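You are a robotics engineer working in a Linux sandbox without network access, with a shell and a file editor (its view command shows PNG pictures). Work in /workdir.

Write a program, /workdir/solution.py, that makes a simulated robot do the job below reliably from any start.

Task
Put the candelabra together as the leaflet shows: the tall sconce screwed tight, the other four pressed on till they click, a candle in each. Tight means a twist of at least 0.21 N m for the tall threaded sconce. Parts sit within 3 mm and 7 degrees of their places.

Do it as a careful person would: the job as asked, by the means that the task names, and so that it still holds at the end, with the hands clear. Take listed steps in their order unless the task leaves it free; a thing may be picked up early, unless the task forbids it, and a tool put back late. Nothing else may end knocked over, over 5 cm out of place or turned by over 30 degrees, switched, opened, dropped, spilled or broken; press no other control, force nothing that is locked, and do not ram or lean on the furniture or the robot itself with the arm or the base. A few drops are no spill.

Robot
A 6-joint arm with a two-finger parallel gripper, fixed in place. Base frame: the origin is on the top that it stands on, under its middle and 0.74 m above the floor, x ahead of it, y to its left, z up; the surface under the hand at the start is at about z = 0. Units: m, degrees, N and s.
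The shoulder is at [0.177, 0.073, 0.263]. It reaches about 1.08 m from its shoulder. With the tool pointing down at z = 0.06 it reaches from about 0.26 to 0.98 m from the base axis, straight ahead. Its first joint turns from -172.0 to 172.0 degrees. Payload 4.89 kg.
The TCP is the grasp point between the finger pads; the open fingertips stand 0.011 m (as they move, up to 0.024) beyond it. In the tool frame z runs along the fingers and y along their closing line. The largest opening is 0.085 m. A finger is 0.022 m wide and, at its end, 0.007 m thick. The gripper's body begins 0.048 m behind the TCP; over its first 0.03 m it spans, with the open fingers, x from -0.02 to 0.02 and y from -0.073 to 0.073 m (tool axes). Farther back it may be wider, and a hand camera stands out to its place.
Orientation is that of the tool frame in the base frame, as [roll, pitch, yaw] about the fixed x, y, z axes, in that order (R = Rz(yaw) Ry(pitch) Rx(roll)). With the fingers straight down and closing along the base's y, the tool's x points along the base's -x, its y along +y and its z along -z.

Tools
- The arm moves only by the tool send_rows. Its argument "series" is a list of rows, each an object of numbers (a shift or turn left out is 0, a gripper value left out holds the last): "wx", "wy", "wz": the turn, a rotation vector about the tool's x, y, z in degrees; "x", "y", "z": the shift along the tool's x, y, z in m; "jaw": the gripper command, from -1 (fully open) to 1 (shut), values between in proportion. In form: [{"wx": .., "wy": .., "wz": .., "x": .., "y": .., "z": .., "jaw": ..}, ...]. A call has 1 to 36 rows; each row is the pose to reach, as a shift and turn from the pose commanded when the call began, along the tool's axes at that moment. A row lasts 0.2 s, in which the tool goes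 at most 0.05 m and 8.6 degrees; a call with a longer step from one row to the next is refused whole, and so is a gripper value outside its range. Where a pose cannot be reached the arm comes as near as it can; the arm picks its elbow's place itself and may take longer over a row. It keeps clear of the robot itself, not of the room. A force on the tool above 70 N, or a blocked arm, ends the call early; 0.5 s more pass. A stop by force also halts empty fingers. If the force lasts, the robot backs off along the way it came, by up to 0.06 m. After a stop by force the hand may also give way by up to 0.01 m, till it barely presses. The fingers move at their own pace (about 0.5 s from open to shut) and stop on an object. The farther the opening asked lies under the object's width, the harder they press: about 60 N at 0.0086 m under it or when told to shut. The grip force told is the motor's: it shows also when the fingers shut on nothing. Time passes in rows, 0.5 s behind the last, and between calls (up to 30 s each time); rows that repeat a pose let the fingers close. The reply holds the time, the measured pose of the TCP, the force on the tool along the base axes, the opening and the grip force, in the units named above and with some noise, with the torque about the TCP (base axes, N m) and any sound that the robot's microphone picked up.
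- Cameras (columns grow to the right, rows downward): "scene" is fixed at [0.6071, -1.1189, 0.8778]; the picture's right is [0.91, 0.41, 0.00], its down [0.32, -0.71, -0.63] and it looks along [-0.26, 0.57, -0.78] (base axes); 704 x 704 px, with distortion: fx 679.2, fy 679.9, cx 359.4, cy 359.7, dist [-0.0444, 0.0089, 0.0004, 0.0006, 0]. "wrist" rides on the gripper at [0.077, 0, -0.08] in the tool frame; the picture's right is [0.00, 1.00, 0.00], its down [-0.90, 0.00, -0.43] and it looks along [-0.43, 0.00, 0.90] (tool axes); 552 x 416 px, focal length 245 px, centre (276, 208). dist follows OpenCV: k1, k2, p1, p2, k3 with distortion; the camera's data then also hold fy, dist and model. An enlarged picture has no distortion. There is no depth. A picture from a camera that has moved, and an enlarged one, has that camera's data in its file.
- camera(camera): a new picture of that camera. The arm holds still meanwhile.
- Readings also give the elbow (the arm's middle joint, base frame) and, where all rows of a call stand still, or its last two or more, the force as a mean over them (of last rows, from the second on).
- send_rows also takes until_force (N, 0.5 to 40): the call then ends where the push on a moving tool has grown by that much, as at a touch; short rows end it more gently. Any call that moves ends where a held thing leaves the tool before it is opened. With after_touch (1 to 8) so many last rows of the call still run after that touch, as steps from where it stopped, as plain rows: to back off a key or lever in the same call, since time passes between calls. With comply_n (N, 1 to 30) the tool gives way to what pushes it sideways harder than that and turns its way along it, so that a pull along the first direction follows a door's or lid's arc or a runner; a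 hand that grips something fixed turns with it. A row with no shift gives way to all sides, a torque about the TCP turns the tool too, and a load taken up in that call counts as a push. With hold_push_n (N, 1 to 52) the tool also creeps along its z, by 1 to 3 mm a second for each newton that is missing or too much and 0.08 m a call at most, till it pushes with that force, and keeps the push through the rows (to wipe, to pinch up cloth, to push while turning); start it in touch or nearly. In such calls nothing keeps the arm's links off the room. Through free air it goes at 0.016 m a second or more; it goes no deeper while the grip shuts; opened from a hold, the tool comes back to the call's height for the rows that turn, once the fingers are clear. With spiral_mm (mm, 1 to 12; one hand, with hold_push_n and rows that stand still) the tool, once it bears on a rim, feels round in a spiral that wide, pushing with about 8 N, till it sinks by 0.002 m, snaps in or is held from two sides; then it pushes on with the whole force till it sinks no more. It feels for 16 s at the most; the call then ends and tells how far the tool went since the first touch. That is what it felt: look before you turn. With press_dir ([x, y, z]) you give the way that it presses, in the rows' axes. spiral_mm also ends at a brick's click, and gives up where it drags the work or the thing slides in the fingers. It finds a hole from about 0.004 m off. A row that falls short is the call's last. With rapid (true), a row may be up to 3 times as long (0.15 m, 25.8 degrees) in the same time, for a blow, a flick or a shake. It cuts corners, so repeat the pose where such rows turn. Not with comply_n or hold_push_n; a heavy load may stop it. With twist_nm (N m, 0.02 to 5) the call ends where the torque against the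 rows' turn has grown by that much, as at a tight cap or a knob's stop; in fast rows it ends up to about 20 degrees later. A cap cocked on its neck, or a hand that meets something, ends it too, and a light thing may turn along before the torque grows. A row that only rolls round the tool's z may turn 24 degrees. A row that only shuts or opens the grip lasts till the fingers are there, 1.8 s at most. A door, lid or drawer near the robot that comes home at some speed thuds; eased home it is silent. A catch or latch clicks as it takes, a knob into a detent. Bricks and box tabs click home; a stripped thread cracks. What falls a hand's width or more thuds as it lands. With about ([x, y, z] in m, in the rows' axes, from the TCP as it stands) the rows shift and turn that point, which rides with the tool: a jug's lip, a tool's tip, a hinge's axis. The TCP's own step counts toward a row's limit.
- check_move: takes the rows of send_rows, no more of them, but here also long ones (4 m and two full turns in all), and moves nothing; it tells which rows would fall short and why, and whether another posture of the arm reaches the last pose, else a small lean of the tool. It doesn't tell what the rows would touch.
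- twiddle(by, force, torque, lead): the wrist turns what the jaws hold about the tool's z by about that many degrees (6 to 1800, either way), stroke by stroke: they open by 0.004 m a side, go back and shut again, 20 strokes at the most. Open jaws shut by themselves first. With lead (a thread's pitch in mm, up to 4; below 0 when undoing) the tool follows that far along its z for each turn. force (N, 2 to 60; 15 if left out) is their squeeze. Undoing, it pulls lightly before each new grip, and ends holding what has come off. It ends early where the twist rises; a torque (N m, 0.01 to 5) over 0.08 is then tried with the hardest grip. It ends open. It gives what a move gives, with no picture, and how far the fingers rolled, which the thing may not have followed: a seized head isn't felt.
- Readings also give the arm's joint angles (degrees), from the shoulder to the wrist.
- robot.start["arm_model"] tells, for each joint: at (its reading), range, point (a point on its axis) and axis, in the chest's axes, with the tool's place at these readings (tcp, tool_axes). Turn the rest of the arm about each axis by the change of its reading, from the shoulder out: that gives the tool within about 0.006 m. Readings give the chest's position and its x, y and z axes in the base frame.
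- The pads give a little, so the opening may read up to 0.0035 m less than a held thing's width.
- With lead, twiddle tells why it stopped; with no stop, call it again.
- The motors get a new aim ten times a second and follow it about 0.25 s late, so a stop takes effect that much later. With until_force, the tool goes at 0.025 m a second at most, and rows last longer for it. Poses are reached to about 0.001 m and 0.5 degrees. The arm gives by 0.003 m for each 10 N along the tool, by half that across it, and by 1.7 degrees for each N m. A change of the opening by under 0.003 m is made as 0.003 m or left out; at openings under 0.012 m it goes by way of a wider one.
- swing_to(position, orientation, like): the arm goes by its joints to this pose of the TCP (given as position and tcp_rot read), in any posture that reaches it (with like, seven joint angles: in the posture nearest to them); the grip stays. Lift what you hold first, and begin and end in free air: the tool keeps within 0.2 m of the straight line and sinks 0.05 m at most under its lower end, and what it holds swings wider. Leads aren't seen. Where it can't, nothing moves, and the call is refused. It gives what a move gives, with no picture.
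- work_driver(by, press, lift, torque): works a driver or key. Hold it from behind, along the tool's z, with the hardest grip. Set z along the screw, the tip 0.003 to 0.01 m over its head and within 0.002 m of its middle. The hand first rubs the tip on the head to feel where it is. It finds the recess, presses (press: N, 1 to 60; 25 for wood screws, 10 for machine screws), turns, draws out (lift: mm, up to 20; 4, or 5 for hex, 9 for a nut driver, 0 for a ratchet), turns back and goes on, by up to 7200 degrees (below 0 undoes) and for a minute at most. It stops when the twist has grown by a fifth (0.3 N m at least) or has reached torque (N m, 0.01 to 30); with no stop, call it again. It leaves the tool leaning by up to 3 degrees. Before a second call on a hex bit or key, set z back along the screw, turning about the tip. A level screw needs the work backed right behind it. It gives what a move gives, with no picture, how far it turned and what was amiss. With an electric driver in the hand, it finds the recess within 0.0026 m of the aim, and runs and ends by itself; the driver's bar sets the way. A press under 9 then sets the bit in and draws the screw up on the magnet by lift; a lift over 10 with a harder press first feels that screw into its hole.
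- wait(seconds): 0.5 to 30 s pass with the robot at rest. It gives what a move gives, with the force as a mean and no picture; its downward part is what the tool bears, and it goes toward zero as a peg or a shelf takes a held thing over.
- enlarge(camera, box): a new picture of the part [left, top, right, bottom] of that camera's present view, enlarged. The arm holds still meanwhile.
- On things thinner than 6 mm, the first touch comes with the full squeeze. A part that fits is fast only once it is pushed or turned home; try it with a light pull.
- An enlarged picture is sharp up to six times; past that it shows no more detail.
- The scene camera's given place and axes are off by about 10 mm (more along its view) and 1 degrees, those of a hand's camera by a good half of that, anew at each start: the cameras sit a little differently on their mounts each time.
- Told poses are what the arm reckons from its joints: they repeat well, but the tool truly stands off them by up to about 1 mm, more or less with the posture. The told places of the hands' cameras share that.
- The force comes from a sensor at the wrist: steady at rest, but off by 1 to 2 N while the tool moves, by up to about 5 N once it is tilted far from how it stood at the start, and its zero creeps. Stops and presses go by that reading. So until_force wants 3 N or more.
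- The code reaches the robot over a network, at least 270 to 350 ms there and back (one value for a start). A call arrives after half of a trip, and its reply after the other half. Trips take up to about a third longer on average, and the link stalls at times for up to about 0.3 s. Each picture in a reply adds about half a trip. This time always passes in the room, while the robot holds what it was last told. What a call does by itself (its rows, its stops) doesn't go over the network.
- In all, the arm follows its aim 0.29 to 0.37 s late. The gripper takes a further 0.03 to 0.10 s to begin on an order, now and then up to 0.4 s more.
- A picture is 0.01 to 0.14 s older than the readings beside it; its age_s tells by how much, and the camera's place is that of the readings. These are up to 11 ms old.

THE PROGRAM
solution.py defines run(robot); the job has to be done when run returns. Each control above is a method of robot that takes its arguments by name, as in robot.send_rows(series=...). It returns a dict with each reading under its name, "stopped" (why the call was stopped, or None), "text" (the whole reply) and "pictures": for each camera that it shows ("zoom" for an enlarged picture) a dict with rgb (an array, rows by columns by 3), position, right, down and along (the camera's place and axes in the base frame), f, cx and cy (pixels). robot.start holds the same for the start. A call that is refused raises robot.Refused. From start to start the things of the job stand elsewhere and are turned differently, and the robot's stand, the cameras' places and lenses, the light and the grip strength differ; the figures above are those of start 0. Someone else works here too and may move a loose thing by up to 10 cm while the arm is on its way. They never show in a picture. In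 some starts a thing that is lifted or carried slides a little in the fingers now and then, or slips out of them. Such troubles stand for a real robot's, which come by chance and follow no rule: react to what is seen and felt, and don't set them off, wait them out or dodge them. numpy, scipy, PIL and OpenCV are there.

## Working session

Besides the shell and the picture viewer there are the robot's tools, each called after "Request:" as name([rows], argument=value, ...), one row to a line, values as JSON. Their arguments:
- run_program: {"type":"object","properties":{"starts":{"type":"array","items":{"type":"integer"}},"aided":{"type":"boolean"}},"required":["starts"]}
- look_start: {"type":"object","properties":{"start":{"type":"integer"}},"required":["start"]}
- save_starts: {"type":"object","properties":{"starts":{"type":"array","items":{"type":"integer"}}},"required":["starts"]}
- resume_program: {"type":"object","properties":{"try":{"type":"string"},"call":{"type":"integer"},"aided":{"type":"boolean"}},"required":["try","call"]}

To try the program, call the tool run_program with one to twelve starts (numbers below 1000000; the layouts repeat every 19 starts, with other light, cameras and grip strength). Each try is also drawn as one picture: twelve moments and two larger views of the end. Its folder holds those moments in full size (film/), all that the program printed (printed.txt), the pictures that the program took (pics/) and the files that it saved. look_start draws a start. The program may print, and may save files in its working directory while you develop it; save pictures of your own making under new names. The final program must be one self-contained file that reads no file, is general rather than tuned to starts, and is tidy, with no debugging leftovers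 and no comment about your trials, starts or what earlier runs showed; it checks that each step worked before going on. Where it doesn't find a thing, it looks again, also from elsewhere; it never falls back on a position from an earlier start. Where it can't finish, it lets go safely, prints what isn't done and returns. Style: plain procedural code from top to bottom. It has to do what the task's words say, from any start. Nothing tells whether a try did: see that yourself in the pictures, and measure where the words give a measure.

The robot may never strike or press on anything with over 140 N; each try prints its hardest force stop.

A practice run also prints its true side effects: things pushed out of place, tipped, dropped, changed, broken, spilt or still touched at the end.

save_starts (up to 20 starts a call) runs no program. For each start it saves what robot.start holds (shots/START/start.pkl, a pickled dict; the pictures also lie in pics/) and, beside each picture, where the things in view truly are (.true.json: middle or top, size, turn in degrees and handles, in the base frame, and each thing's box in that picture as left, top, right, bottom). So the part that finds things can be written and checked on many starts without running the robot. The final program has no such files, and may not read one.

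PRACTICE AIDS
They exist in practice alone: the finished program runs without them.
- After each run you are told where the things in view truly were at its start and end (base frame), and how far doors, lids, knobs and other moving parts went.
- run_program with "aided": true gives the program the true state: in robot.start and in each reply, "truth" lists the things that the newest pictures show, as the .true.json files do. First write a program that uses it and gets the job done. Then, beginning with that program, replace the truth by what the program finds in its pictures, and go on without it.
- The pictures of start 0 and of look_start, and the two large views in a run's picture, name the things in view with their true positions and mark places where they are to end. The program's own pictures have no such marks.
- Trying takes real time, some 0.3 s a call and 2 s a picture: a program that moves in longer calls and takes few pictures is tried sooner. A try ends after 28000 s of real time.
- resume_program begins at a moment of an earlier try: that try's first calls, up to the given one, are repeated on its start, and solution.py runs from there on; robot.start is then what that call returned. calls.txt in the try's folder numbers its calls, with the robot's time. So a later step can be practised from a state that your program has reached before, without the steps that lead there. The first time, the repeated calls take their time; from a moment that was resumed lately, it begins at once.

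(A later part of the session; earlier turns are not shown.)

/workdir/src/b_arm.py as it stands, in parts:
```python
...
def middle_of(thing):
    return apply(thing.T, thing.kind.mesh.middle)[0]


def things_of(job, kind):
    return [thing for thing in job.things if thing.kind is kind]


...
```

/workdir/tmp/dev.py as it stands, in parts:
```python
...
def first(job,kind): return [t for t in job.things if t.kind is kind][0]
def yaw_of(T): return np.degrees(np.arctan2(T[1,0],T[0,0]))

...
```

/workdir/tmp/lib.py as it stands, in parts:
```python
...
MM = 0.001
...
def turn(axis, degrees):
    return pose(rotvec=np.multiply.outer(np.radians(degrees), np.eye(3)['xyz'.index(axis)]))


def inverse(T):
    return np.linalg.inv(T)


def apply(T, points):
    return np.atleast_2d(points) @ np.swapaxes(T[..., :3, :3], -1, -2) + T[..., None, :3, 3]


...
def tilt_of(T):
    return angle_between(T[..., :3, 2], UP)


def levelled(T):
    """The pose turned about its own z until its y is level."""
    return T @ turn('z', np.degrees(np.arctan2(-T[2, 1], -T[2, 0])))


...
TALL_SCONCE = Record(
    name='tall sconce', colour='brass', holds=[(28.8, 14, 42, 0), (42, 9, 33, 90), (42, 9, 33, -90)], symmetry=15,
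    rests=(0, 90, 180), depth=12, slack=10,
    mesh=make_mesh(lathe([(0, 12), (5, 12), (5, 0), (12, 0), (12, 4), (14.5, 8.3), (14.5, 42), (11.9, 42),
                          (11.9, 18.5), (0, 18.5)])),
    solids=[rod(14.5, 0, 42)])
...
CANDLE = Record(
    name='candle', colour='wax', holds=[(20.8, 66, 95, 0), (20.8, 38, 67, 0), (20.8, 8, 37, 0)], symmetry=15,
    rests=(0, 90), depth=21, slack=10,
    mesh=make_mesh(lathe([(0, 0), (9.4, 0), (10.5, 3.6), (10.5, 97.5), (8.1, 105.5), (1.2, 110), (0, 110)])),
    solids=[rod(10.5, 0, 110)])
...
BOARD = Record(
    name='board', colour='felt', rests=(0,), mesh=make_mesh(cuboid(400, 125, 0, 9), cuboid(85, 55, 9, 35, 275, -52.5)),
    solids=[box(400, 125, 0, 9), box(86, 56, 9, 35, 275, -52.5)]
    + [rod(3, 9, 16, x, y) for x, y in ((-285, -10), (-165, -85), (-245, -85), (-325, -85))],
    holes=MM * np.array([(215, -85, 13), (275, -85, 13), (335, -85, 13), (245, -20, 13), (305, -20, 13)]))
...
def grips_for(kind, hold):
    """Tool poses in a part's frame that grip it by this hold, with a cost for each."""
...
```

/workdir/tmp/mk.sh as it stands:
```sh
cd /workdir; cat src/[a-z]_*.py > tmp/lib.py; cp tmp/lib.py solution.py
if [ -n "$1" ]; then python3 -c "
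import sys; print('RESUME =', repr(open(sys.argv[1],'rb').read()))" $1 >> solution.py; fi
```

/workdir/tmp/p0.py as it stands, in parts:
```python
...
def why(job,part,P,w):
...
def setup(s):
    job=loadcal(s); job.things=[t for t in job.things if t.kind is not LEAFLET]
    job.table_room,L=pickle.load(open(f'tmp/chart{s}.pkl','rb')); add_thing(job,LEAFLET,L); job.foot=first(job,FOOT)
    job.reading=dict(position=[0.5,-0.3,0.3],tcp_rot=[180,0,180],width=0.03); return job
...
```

```bash
cd /workdir && sed -n '/^ 23[0-9] \|^ 24[0-9] \|^ 25[0-9] \|^ 26[0-3] /p' runs/029_start13/trace.txt | cut -c1-150; grep "^#.*tall" runs/029_start13/trace.txt | cut -c1-150 | head -20; cat > tmp/q12.py <<'E'
from p0 import *
job=setup(13); p=first(job,TALL_SCONCE); print(middle_of(p)*1000,yaw_of(p.T),'board',apply(inverse(first(job,BOARD).T),middle_of(p))*1000, [(middle_of(t)/MM).round().tolist() for t in things_of(job,CANDLE)], job.foot.T[:3,3]/MM)
job.foot.T[:3,3]=[0.46,-0.4,0]
for h in p.kind.holds[:2]:
  g=grips_for(p.kind,h)
  for k in np.flatnonzero(g.central)[::3]:
        for spin in (0,90,180,270):
            P=levelled(p.T)@turn('z',spin)@g.T[k]
            if tilt_of(P)>118 and abs(P[2,1])<0.3: print('  ',h,round(180-tilt_of(g.T[k])),spin,round(180-tilt_of(P)),why(job,p,P,g.width+0.008))
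E
python3 tmp/q12.py
```

```text
 231  617.5 send n1  jaw-0.18 -> p[ 227.3 -186.5  173.6] r[179.8  15.1 -59.8] f[0.2 0.6 0.1] t[-0.06, 0.08, 0.06] w50.4 g0  
 232  622.5 send n20   -> p[ 240.8 -172.5  156.8] r[-158.3    2.4   64. ] f[-0.5 -0.2  0.5] t[0.03, -0.07, 0.03] w50.4 g0  
 233  627.5 send n20   -> p[ 260.8 -160.1  143.8] r[-179.8  -30.1 -172.7] f[-1.  -0.3  0.3] t[0.07, -0.17, 0.02] w50.4 g0  
 234  629.0 send n3   -> p[ 260.9 -160.3  103.9] r[-179.8  -30.2 -172.7] f[-0.4  0.   0.6] t[0.07, -0.11, 0.05] w50.4 g0  
 236  631.1 send n3   -> p[ 260.8 -160.3  103.8] r[-179.7  -30.1 -172.7] f[-0.6 -0.2  0.5] t[0.09, -0.12, 0.03] w50.4 g0  
 237  632.6 send n3   -> p[ 261.1 -159.1  103.7] r[-179.7  -30.1 -172.7] f[-0.7 -0.1  0.5] t[0.06, -0.12, 0.03] w50.4 g0  
 238  637.0 send n17 {'until_force': 6}  -> p[ 223.6 -164.6   38.6] r[-179.7  -30.1 -172.7] f[-0.3 -0.2  0.3] t[0.08, -0.05, 0.03] w50.4 g0  
 239  639.0 send n1  jaw1.00 -> p[ 223.9 -164.2   39. ] r[-179.8  -30.1 -172.7] f[-0.3  0.5  1.7] t[0.0, -0.18, 0.06] w41.6 g65  
 240  643.3 send n17 {'until_force': 9}  -> p[ 223.7 -164.1  114.3] r[-179.7  -30.1 -172.8] f[-1.   0.2 -1.7] t[0.02, -0.12, 0.04] w41.6 g63  
 241  645.5 send n4   -> p[ 223.6 -164.2  181.7] r[-179.7  -30.1 -172.8] f[-1.1  0.1 -1.4] t[0.02, -0.15, 0.04] w41.6 g64  
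 242  648.7 send n11   -> p[521.9   4.4 181.1] r[-180.   -15.2 -119.8] f[-0.5  0.2 -1.2] t[0.02, -0.1, 0.03] w41.6 g64  
 243  650.6 send n5   -> p[522.    3.7  61.3] r[-179.9  -15.2 -119.9] f[-0.2  0.2 -0.5] t[0.06, -0.06, 0.07] w41.6 g63  
 244  653.3 send n10 {'until_force': 4}  -> p[521.6   4.   31.3] r[-180.   -15.3 -119.9] f[-0.6  0.4  1.7] t[-0.01, -0.09, 0.07] w41.6 g64  stopped in
 245  655.3 send n1  jaw-0.18 -> p[521.6   4.   31.3] r[-180.   -15.3 -119.9] f[-0.5  0.4  0.8] t[0.0, -0.11, 0.08] w50.4 g0  
 246  659.6 send n17 {'until_force': 10}  -> p[531.7  21.2 103.3] r[-180.   -15.3 -119.9] f[-0.5  0.3 -0.2] t[-0.02, -0.08, 0.06] w50.4 g0  
 247  661.9 send n6   -> p[531.8  10.2 114.5] r[ 179.8    0.3 -139.9] f[-0.3  0.6  0.2] t[-0.07, -0.04, 0.04] w50.4 g0  
 249  667.3 send n20   -> p[522.6 -14.9 114.5] r[179.7  -0.1 100.1] f[-0.3  0.9  0.4] t[-0.1, -0.02, 0.05] w50.4 g0  
 251  669.7 send n1  jaw0.13 -> p[522.6 -14.9 114.5] r[179.7  -0.1 100.2] f[-0.1  1.   0.3] t[-0.12, -0.01, 0.05] w37.2 g0  
 252  672.9 send n11   -> p[462.5   9.8  94. ] r[179.6  30.7 149.9] f[0.5 1.  0.2] t[-0.1, 0.06, -0.06] w37.2 g0  
 254  674.9 send n3   -> p[462.6   9.6  93.9] r[179.6  30.7 149.8] f[ 0.4  1.  -0.1] t[-0.12, 0.03, -0.05] w37.2 g0  
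 255  679.3 send n17 {'until_force': 6}  -> p[494.9  -9.2  29.5] r[179.6  30.7 149.8] f[-0.3  1.1  0.5] t[-0.1, -0.02, -0.01] w37.2 g0  
 256  680.6 send n1  jaw1.00 -> p[494.9  -9.2  29.6] r[-179.9   30.4  150.1] f[-0.2  1.3  0.5] t[-0.09, -0.04, 0.0] w28.8 g65  
 257  685.0 send n17 {'until_force': 9}  -> p[494.8  -9.3 104.4] r[-179.9   30.4  150.1] f[ 0.1  1.1 -1.8] t[-0.11, 0.0, -0.05] w28.8 g64  
 258  687.0 send n4   -> p[494.9  -9.6 145.9] r[-179.9   30.3  150.1] f[ 0.   1.3 -1.5] t[-0.08, 0.01, -0.06] w28.8 g65  
 259  691.9 send n20   -> p[512.1  66.8 146.3] r[179.7 -60.1  60.4] f[ 0.7  1.7 -1.4] t[-0.16, 0.17, 0.01] w28.8 g65  
 260  693.7 send n4   -> p[513.1  67.   66.7] r[179.6 -60.1  60.5] f[ 0.9  1.4 -1.3] t[-0.15, 0.19, 0.07] w28.8 g65  
 261  696.3 send n10 {'until_force': 4}  -> p[512.9  67.4  37.4] r[179.6 -60.2  60.5] f[1.4 1.8 1.2] t[-0.15, 0.2, 0.07] w28.8 g65  stopped in row 9: 
 262  697.7 send n1  jaw0.13 -> p[512.9  67.4  37.3] r[179.6 -60.2  60.5] f[1.  1.7 0.6] t[-0.19, 0.21, 0.08] w36.7 g0  
 263  702.0 send n17 {'until_force': 10}  -> p[479.9  11.   74.8] r[179.6 -60.2  60.5] f[0.9 1.2 0. ] t[-0.08, 0.17, 0.08] w37.2 g0  
# 0 [21] 60s survey board at [ 244.3 -451.5   18.3] tilt 0.0 yaw 89.9 m0.77 s0.31 [('stand', [5.0, -59.0, 199.0], 0), ('board', [244.0, -452.0, 18.0],
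# 35 [163] 409s locate tall sconce at [ 215.3 -166.    23.7] tilt 90.4 yaw -45.5 m0.85 s0.99 2 err [ 0.3 -1.  -0.3] ttilt 90 tyaw 7.0
# 36 [163] 409s rested tall sconce at [ 215.3 -166.    23.7] tilt 90.4 yaw -45.5 m0.00 s0.00 -0.0 err [ 0.3 -1.  -0.3] ttilt 90 tyaw 7.0
# 40 [186] 477s locate tall sconce at [ 215.4 -165.7   22.3] tilt 90.3 yaw -4.5 m0.87 s1.00 2 err [ 0.4 -0.7 -1.7] ttilt 90 tyaw 7.0
# 41 [186] 477s rested tall sconce at [ 215.3 -166.1   23.6] tilt 90.3 yaw -4.5 m0.00 s0.00 -1.3 err [ 0.3 -1.1 -0.4] ttilt 90 tyaw 7.0
# 45 [207] 543s locate tall sconce at [ 215.2 -165.7   22.6] tilt 90.1 yaw 3.4 m0.88 s1.00 2 err [ 0.2 -0.7 -1.4] ttilt 90 tyaw 7.0
# 46 [207] 543s rested tall sconce at [ 215.4 -165.9   23.6] tilt 90.1 yaw 3.4 m0.00 s0.00 -1.0 err [ 0.4 -0.9 -0.4] ttilt 90 tyaw 7.0
# 50 [230] 609s locate tall sconce at [ 215.2 -165.5   22.7] tilt 90.2 yaw 2.4 m0.81 s1.00 2 err [ 0.2 -0.5 -1.3] ttilt 90 tyaw 7.0
# 51 [230] 609s rested tall sconce at [ 215.3 -165.8   23.6] tilt 90.2 yaw 2.4 m0.00 s0.00 -0.9 err [ 0.3 -0.8 -0.4] ttilt 90 tyaw 7.0
# 52 [235] 629s second tall sconce at [ 215.3 -165.3   23.6] tilt 90.2 yaw -172.2 m0.89 s1.00 [ 0.1  0.5 -0. ] err [ 0.3 -0.3 -0.4] ttilt 90 tyaw 7.0
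# 53 [250] 667s locate tall sconce at [508.8 -17.4  13.9] tilt 90.6 yaw 16.2 m0.85 s0.93 2 err [-0.2 -1.4 -1.1] ttilt 90 tyaw -120.0
# 54 [250] 667s rested tall sconce at [508.8 -17.3  14.8] tilt 90.6 yaw 16.0 m0.00 s0.00 -0.8 err [-0.2 -1.3 -0.2] ttilt 90 tyaw -120.0
# 55 [253] 673s second tall sconce at [508.4 -16.9  14.8] tilt 90.5 yaw 149.4 m0.75 s1.00 [-0.4  0.4  0. ] err [-0.6 -0.9 -0.2] ttilt 90 tyaw -120.0
# 56 [268] 713s locate tall sconce at [520.4  80.4  20. ] tilt 0.1 yaw -1.0 m0.72 s1.00 20 err [ 0.4 -0.6 -1. ] ttilt 0 tyaw 156.0
# 57 [268] 713s rested tall sconce at [520.3  80.4  21. ] tilt 0.0 yaw -0.9 m0.00 s0.00 -1.0 err [ 0.3 -0.6 -0. ] ttilt 0 tyaw 156.0
# 58 [271] 718s second tall sconce at [520.3  80.5  21. ] tilt 0.1 yaw 56.3 m0.73 s1.00 [0. 0. 0.] err [ 0.3 -0.5  0. ] ttilt 0 tyaw 156.0
# 60 [279] 736s grasp tall sconce at [ 458.5 -400.1  200.7] tilt 0.4 yaw 104.4 m0.77 s0.90 0.77 0.78 [-0.3 -0.6  0.1] err [-0.5 -1.1 -0.3] ttilt 0 tya
# 61 [283] 747s lower tall sconce at [ 459.  -400.4  133.9] tilt 0.2 yaw 104.4 m0.00 s0.00 [0.3 5.4 0.2]
# 62 [296] 885s second tall sconce at [ 459.1 -399.   129.3] tilt 0.2 yaw -95.2 m0.83 s1.00 [-0.1 -0.4  0.8] err [ 0.1 -0.   0.3] ttilt 0 tyaw -171.0
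# 63 [296] 885s seated tall sconce at [ 459.1 -399.   129.3] tilt 0.2 yaw -95.2 m0.00 s0.00 [1.  0.8 0.1]
[ 212.93 -165.91   22.56] -126.29186020383193 board [[284.09  32.07  22.56]] [[330.0, -235.0, 68.0], [330.0, -175.0, 68.0], [330.0, -115.0, 68.0], [265.0, -205.0, 68.0], [265.0, -145.0, 68.0]] [ 364.75 -403.32    7.98]
   (28.8, 14, 42, 0) 150 0 60 reach [-83.  34. 130. 105.  90. 180.]
   (28.8, 14, 42, 0) 142 0 52 reach [-83.  29. 135. 112.  90. 180.]
   (28.8, 14, 42, 0) 135 0 45 reach [-83.  24. 140. 119.  90. 180.]
   (28.8, 14, 42, 0) 128 0 37 reach [-83.  20. 144. 127.  90. 180.]
   (28.8, 14, 42, 0) 120 0 30 reach [-83.  16. 150. 136.  90. 180.]
   (28.8, 14, 42, 0) 112 0 22 reach [-83.  12. 155. 145.  90. 179.]
   (28.8, 14, 42, 0) 105 0 15 reach [-83.  11. 160. 156.  90. 179.]
   (28.8, 14, 42, 0) 98 0 7 reach [-83.  12. 165. 170.  90. 179.]
   (28.8, 14, 42, 0) 90 0 0 reach [-84.  20. 171. 191.  90. 179.]
   (28.8, 14, 42, 0) 82 0 8 reach [-84.  58. 177. 242.  90. 179.]
   (28.8, 14, 42, 0) 75 0 15 reach [-84.  nan  nan  nan  90. 178.]
   (28.8, 14, 42, 0) 68 0 23 reach [ -85. -203.  175.   -5.   89.  178.]
   (28.8, 14, 42, 0) 60 0 30 reach [ -86. -209.  169.  -10.   88.  177.]
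   (28.8, 14, 42, 0) 52 0 38 reach [nan nan nan nan nan nan]
   (28.8, 14, 42, 0) 45 0 45 reach [nan nan nan nan nan nan]
   (28.8, 14, 42, 0) 38 0 53 reach [nan nan nan nan nan nan]
   (28.8, 14, 42, 0) 30 0 60 reach [ -50. -240.  152.  -32.  118. -163.]
   (28.8, 14, 42, 0) 30 180 60 reach [ -50. -240.  152.  -32.  118.   17.]
   (28.8, 14, 42, 0) 38 180 53 reach [nan nan nan nan nan nan]
   (28.8, 14, 42, 0) 45 180 45 reach [nan nan nan nan nan nan]
   (28.8, 14, 42, 0) 52 180 38 reach [nan nan nan nan nan nan]
   (28.8, 14, 42, 0) 60 180 30 reach [ -86. -209.  169.  -10.   88.   -3.]
   (28.8, 14, 42, 0) 68 180 23 reach [ -85. -203.  175.   -5.   89.   -2.]
   (28.8, 14, 42, 0) 75 180 15 reach [-84.  nan  nan  nan  90.  -2.]
   (28.8, 14, 42, 0) 82 180 8 reach [-84.  58. 177. 242.  90.  -1.]
   (28.8, 14, 42, 0) 90 180 0 reach [-84.  20. 171. 191.  90.  -1.]
   (28.8, 14, 42, 0) 97 180 7 reach [-83.  12. 165. 170.  90.  -1.]
   (28.8, 14, 42, 0) 105 180 15 reach [-83.  11. 160. 156.  90.  -1.]
   (28.8, 14, 42, 0) 112 180 22 stand -18.8@[ 20. -72. -48.] short arm -1.9@[ -4. -32.  17.] candle -8.9@[-20.  40. -79.] candle -6.1@[ 19.  48. -21.] board -4.5@[-11.  32.   2.] link13 -18.5 q[-83.  12. 155. 145.  90.  -1.]
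   (28.8, 14, 42, 0) 120 180 30 stand -17.8@[ 20. -72. -48.] short arm -2.0@[ -4. -32.  17.] candle -10.7@[  0.  42. -97.] candle -4.7@[ 19.  48. -13.] board -4.6@[-11.  32.   2.] q[-83.  16. 150. 136.  90.  -0.]
   (28.8, 14, 42, 0) 128 180 37 stand -16.7@[ 20. -72. -48.] short arm -2.1@[ -4. -32.  17.] candle -9.1@[  0.  42. -82.] candle -2.1@[ 19.  48. -13.] board -4.8@[-11.  32.  -6.] q[-83.  20. 144. 127.  90.  -0.]
   (28.8, 14, 42, 0) 135 180 45 stand -15.8@[ 20. -72. -48.] short arm -2.2@[ -4. -32.  17.] candle -10.5@[-19.  48. -38.] candle 1.4@[ 19.  48. -13.] board -8.8@[-19.  38. -13.] q[-83.  24. 140. 119.  90.  -0.]
   (28.8, 14, 42, 0) 142 180 52 stand -14.2@[ 20. -72. -48.] short arm -2.3@[ -4. -32.  17.] candle -12.4@[-19.  48. -38.] board -12.9@[-19.  38. -13.] q[-83.  29. 135. 112.  90.  -0.]
   (28.8, 14, 42, 0) 150 180 60 stand -9.1@[ 20. -72. -48.] short arm -2.4@[ -4. -32.  17.] candle -12.6@[-19.  48. -38.] board -13.9@[-19.  38. -21.] q[-83.  34. 130. 105.  90.  -0.]
   (42, 9, 33, 90) 90 90 0 reach [-84.  19. 169. 189.  90. -91.]
   (42, 9, 33, 90) 90 90 8 reach [-74.  18. 166. 182.  97. -81.]
   (42, 9, 33, 90) 90 90 15 reach [-65.  18. 162. 175. 104. -72.]
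   (42, 9, 33, 90) 90 90 23 reach [-59.  19. 158. 167. 111. -64.]
   (42, 9, 33, 90) 90 0 60 reach [-149.   41.  166.  149.   70. -168.]
   (42, 9, 33, 90) 90 90 30 candle -8.0@[ -56.  -17. -122.] candle -11.6@[  0. -42. -82.] candle -11.4@[-10.  10. -82.] board 0.1@[-11.  32.  22.] link13 -5.9 q[-53.  21. 153. 158. 116. -57.]
   (42, 9, 33, 90) 90 0 53 reach [-147.   36.  170.  156.   69. -164.]
   (42, 9, 33, 90) 90 90 38 candle -12.5@[ -35.  -23. -126.] candle -3.7@[ -35.   23. -141.] candle -13.5@[-19. -45. -40.] candle -12.1@[  0.  14. -82.] board -2.5@[-19. -25. -15.] link30 1.3 q[-48.  23. 149. 149. 120. -49.]
   (42, 9, 33, 90) 90 0 45 reach [-142.   32.  173.  164.   69. -158.]
   (42, 9, 33, 90) 90 90 45 candle -12.8@[ -35.  -23. -111.] candle -13.2@[ -23.   35. -141.] candle -12.0@[-10. -45. -40.] candle -10.3@[ 25.  13. -82.] board -6.8@[-19. -25. -15.] link30 -11.5 q[-45.  27. 145. 140. 124. -42.]
   (42, 9, 33, 90) 90 0 38 reach [-136.   30.  176.  174.   69. -150.]
   (42, 9, 33, 90) 90 90 53 candle -0.3@[-20. -72. -95.] candle -10.6@[ -35.  -23. -111.] candle -13.9@[ -23.   35. -126.] candle -13.1@[-10. -45. -40.] candle -12.0@[ 40.  13. -82.] board -11.1@[-19. -45. -15.] link30 -15.1 q[-42.  31. 140. 131. 127. -35.]
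   (42, 9, 33, 90) 90 0 30 reach [-128.   33.  177.  188.   69. -140.]
   (42, 9, 33, 90) 90 90 60 candle -3.1@[-20. -72. -95.] candle -12.6@[-35. -23. -97.] candle -11.9@[ -23.   35. -111.] candle -13.6@[  0. -45. -40.] candle -9.4@[ 20.   8. -64.] board -18.0@[-56. -17. -83.] link30 -6.3 q[-40.  35. 136. 121. 130. -28.]
   (42, 9, 33, 90) 90 0 23 reach [-118.   34.  178.  199.   72. -128.]
   (42, 9, 33, 90) 90 0 15 reach [-107.   28.  176.  198.   76. -115.]
   (42, 9, 33, 90) 90 0 8 reach [ -95.   23.  173.  194.   83. -102.]
   (42, 9, 33, 90) 90 0 0 reach [-84.  19. 169. 189.  90. -91.]
   (42, 9, 33, 90) 90 0 8 reach [-74.  18. 166. 182.  97. -81.]
   (42, 9, 33, 90) 90 0 15 reach [-65.  18. 162. 175. 104. -72.]
   (42, 9, 33, 90) 90 0 23 reach [-59.  19. 158. 167. 111. -64.]
   (42, 9, 33, 90) 90 0 30 candle -8.0@[ -56.  -17. -122.] candle -11.6@[  0. -42. -82.] candle -11.4@[-10.  10. -82.] board 0.1@[-11.  32.  22.] link13 -5.9 q[-53.  21. 153. 158. 116. -57.]
   (42, 9, 33, 90) 90 270 60 reach [-149.   41.  166.  149.   70. -168.]
   (42, 9, 33, 90) 90 0 38 candle -12.5@[ -35.  -23. -126.] candle -3.7@[ -35.   23. -141.] candle -13.5@[-19. -45. -40.] candle -12.1@[  0.  14. -82.] board -2.5@[-19. -25. -15.] link30 1.3 q[-48.  23. 149. 149. 120. -49.]
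   (42, 9, 33, 90) 90 270 53 reach [-147.   36.  170.  156.   69. -164.]
   (42, 9, 33, 90) 90 0 45 candle -12.8@[ -35.  -23. -111.] candle -13.2@[ -23.   35. -141.] candle -12.0@[-10. -45. -40.] candle -10.3@[ 25.  13. -82.] board -6.8@[-19. -25. -15.] link30 -11.5 q[-45.  27. 145. 140. 124. -42.]
   (42, 9, 33, 90) 90 270 45 reach [-142.   32.  173.  164.   69. -158.]
   (42, 9, 33, 90) 90 0 53 candle -0.3@[-20. -72. -95.] candle -10.6@[ -35.  -23. -111.] candle -13.9@[ -23.   35. -126.] candle -13.1@[-10. -45. -40.] candle -12.0@[ 40.  13. -82.] board -11.1@[-19. -45. -15.] link30 -15.1 q[-42.  31. 140. 131. 127. -35.]
   (42, 9, 33, 90) 90 270 38 reach [-136.   30.  176.  174.   69. -150.]
   (42, 9, 33, 90) 90 0 60 candle -3.1@[-20. -72. -95.] candle -12.6@[-35. -23. -97.] candle -11.9@[ -23.   35. -111.] candle -13.6@[  0. -45. -40.] candle -9.4@[ 20.   8. -64.] board -18.0@[-56. -17. -83.] link30 -6.3 q[-40.  35. 136. 121. 130. -28.]
   (42, 9, 33, 90) 90 270 30 reach [-128.   33.  177.  188.   69. -140.]
   (42, 9, 33, 90) 90 270 23 reach [-118.   34.  178.  199.   72. -128.]
   (42, 9, 33, 90) 90 270 15 reach [-107.   28.  176.  198.   76. -115.]
   (42, 9, 33, 90) 90 270 8 reach [ -95.   23.  173.  194.   83. -102.]
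   (42, 9, 33, 90) 90 270 0 reach [-84.  19. 169. 189.  90. -91.]
   (42, 9, 33, 90) 90 270 8 reach [-74.  18. 166. 182.  97. -81.]
   (42, 9, 33, 90) 90 270 15 reach [-65.  18. 162. 175. 104. -72.]
   (42, 9, 33, 90) 90 270 23 reach [-59.  19. 158. 167. 111. -64.]
   (42, 9, 33, 90) 90 180 60 reach [-149.   41.  166.  149.   70. -168.]
   (42, 9, 33, 90) 90 270 30 candle -8.0@[ -56.  -17. -122.] candle -11.6@[  0. -42. -82.] candle -11.4@[-10.  10. -82.] board 0.1@[-11.  32.  22.] link13 -5.9 q[-53.  21. 153. 158. 116. -57.]
   (42, 9, 33, 90) 90 180 53 reach [-147.   36.  170.  156.   69. -164.]
   (42, 9, 33, 90) 90 270 38 candle -12.5@[ -35.  -23. -126.] candle -3.7@[ -35.   23. -141.] candle -13.5@[-19. -45. -40.] candle -12.1@[  0.  14. -82.] board -2.5@[-19. -25. -15.] link30 1.3 q[-48.  23. 149. 149. 120. -49.]
   (42, 9, 33, 90) 90 180 45 reach [-142.   32.  173.  164.   69. -158.]
   (42, 9, 33, 90) 90 270 45 candle -12.8@[ -35.  -23. -111.] candle -13.2@[ -23.   35. -141.] candle -12.0@[-10. -45. -40.] candle -10.3@[ 25.  13. -82.] board -6.8@[-19. -25. -15.] link30 -11.5 q[-45.  27. 145. 140. 124. -42.]
   (42, 9, 33, 90) 90 180 38 reach [-136.   30.  176.  174.   69. -150.]
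   (42, 9, 33, 90) 90 270 53 candle -0.3@[-20. -72. -95.] candle -10.6@[ -35.  -23. -111.] candle -13.9@[ -23.   35. -126.] candle -13.1@[-10. -45. -40.] candle -12.0@[ 40.  13. -82.] board -11.1@[-19. -45. -15.] link30 -15.1 q[-42.  31. 140. 131. 127. -35.]
   (42, 9, 33, 90) 90 180 30 reach [-128.   33.  177.  188.   69. -140.]
   (42, 9, 33, 90) 90 270 60 candle -3.1@[-20. -72. -95.] candle -12.6@[-35. -23. -97.] candle -11.9@[ -23.   35. -111.] candle -13.6@[  0. -45. -40.] candle -9.4@[ 20.   8. -64.] board -18.0@[-56. -17. -83.] link30 -6.3 q[-40.  35. 136. 121. 130. -28.]
   (42, 9, 33, 90) 90 180 23 reach [-118.   34.  178.  199.   72. -128.]
   (42, 9, 33, 90) 90 180 15 reach [-107.   28.  176.  198.   76. -115.]
   (42, 9, 33, 90) 90 180 8 reach [ -95.   23.  173.  194.   83. -102.]
   (42, 9, 33, 90) 90 180 0 reach [-84.  19. 169. 189.  90. -91.]
   (42, 9, 33, 90) 90 180 8 reach [-74.  18. 166. 182.  97. -81.]
   (42, 9, 33, 90) 90 180 15 reach [-65.  18. 162. 175. 104. -72.]
   (42, 9, 33, 90) 90 180 23 reach [-59.  19. 158. 167. 111. -64.]
   (42, 9, 33, 90) 90 90 60 reach [-149.   41.  166.  149.   70. -168.]
   (42, 9, 33, 90) 90 180 30 candle -8.0@[ -56.  -17. -122.] candle -11.6@[  0. -42. -82.] candle -11.4@[-10.  10. -82.] board 0.1@[-11.  32.  22.] link13 -5.9 q[-53.  21. 153. 158. 116. -57.]
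   (42, 9, 33, 90) 90 90 53 reach [-147.   36.  170.  156.   69. -164.]
   (42, 9, 33, 90) 90 180 38 candle -12.5@[ -35.  -23. -126.] candle -3.7@[ -35.   23. -141.] candle -13.5@[-19. -45. -40.] candle -12.1@[  0.  14. -82.] board -2.5@[-19. -25. -15.] link30 1.3 q[-48.  23. 149. 149. 120. -49.]
   (42, 9, 33, 90) 90 90 45 reach [-142.   32.  173.  164.   69. -158.]
   (42, 9, 33, 90) 90 180 45 candle -12.8@[ -35.  -23. -111.] candle -13.2@[ -23.   35. -141.] candle -12.0@[-10. -45. -40.] candle -10.3@[ 25.  13. -82.] board -6.8@[-19. -25. -15.] link30 -11.5 q[-45.  27. 145. 140. 124. -42.]
   (42, 9, 33, 90) 90 90 38 reach [-136.   30.  176.  174.   69. -150.]
   (42, 9, 33, 90) 90 180 53 candle -0.3@[-20. -72. -95.] candle -10.6@[ -35.  -23. -111.] candle -13.9@[ -23.   35. -126.] candle -13.1@[-10. -45. -40.] candle -12.0@[ 40.  13. -82.] board -11.1@[-19. -45. -15.] link30 -15.1 q[-42.  31. 140. 131. 127. -35.]
   (42, 9, 33, 90) 90 90 30 reach [-128.   33.  177.  188.   69. -140.]
   (42, 9, 33, 90) 90 180 60 candle -3.1@[-20. -72. -95.] candle -12.6@[-35. -23. -97.] candle -11.9@[ -23.   35. -111.] candle -13.6@[  0. -45. -40.] candle -9.4@[ 20.   8. -64.] board -18.0@[-56. -17. -83.] link30 -6.3 q[-40.  35. 136. 121. 130. -28.]
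   (42, 9, 33, 90) 90 90 23 reach [-118.   34.  178.  199.   72. -128.]
   (42, 9, 33, 90) 90 90 15 reach [-107.   28.  176.  198.   76. -115.]
   (42, 9, 33, 90) 90 90 8 reach [ -95.   23.  173.  194.   83. -102.]
```

```bash
cd /workdir && sh tmp/mk.sh && python3 -c "import ast;ast.parse(open('solution.py').read())" && rm -rf bak/src_ctx && cp -r src bak/src_ctx
```

```text
(no output)
```

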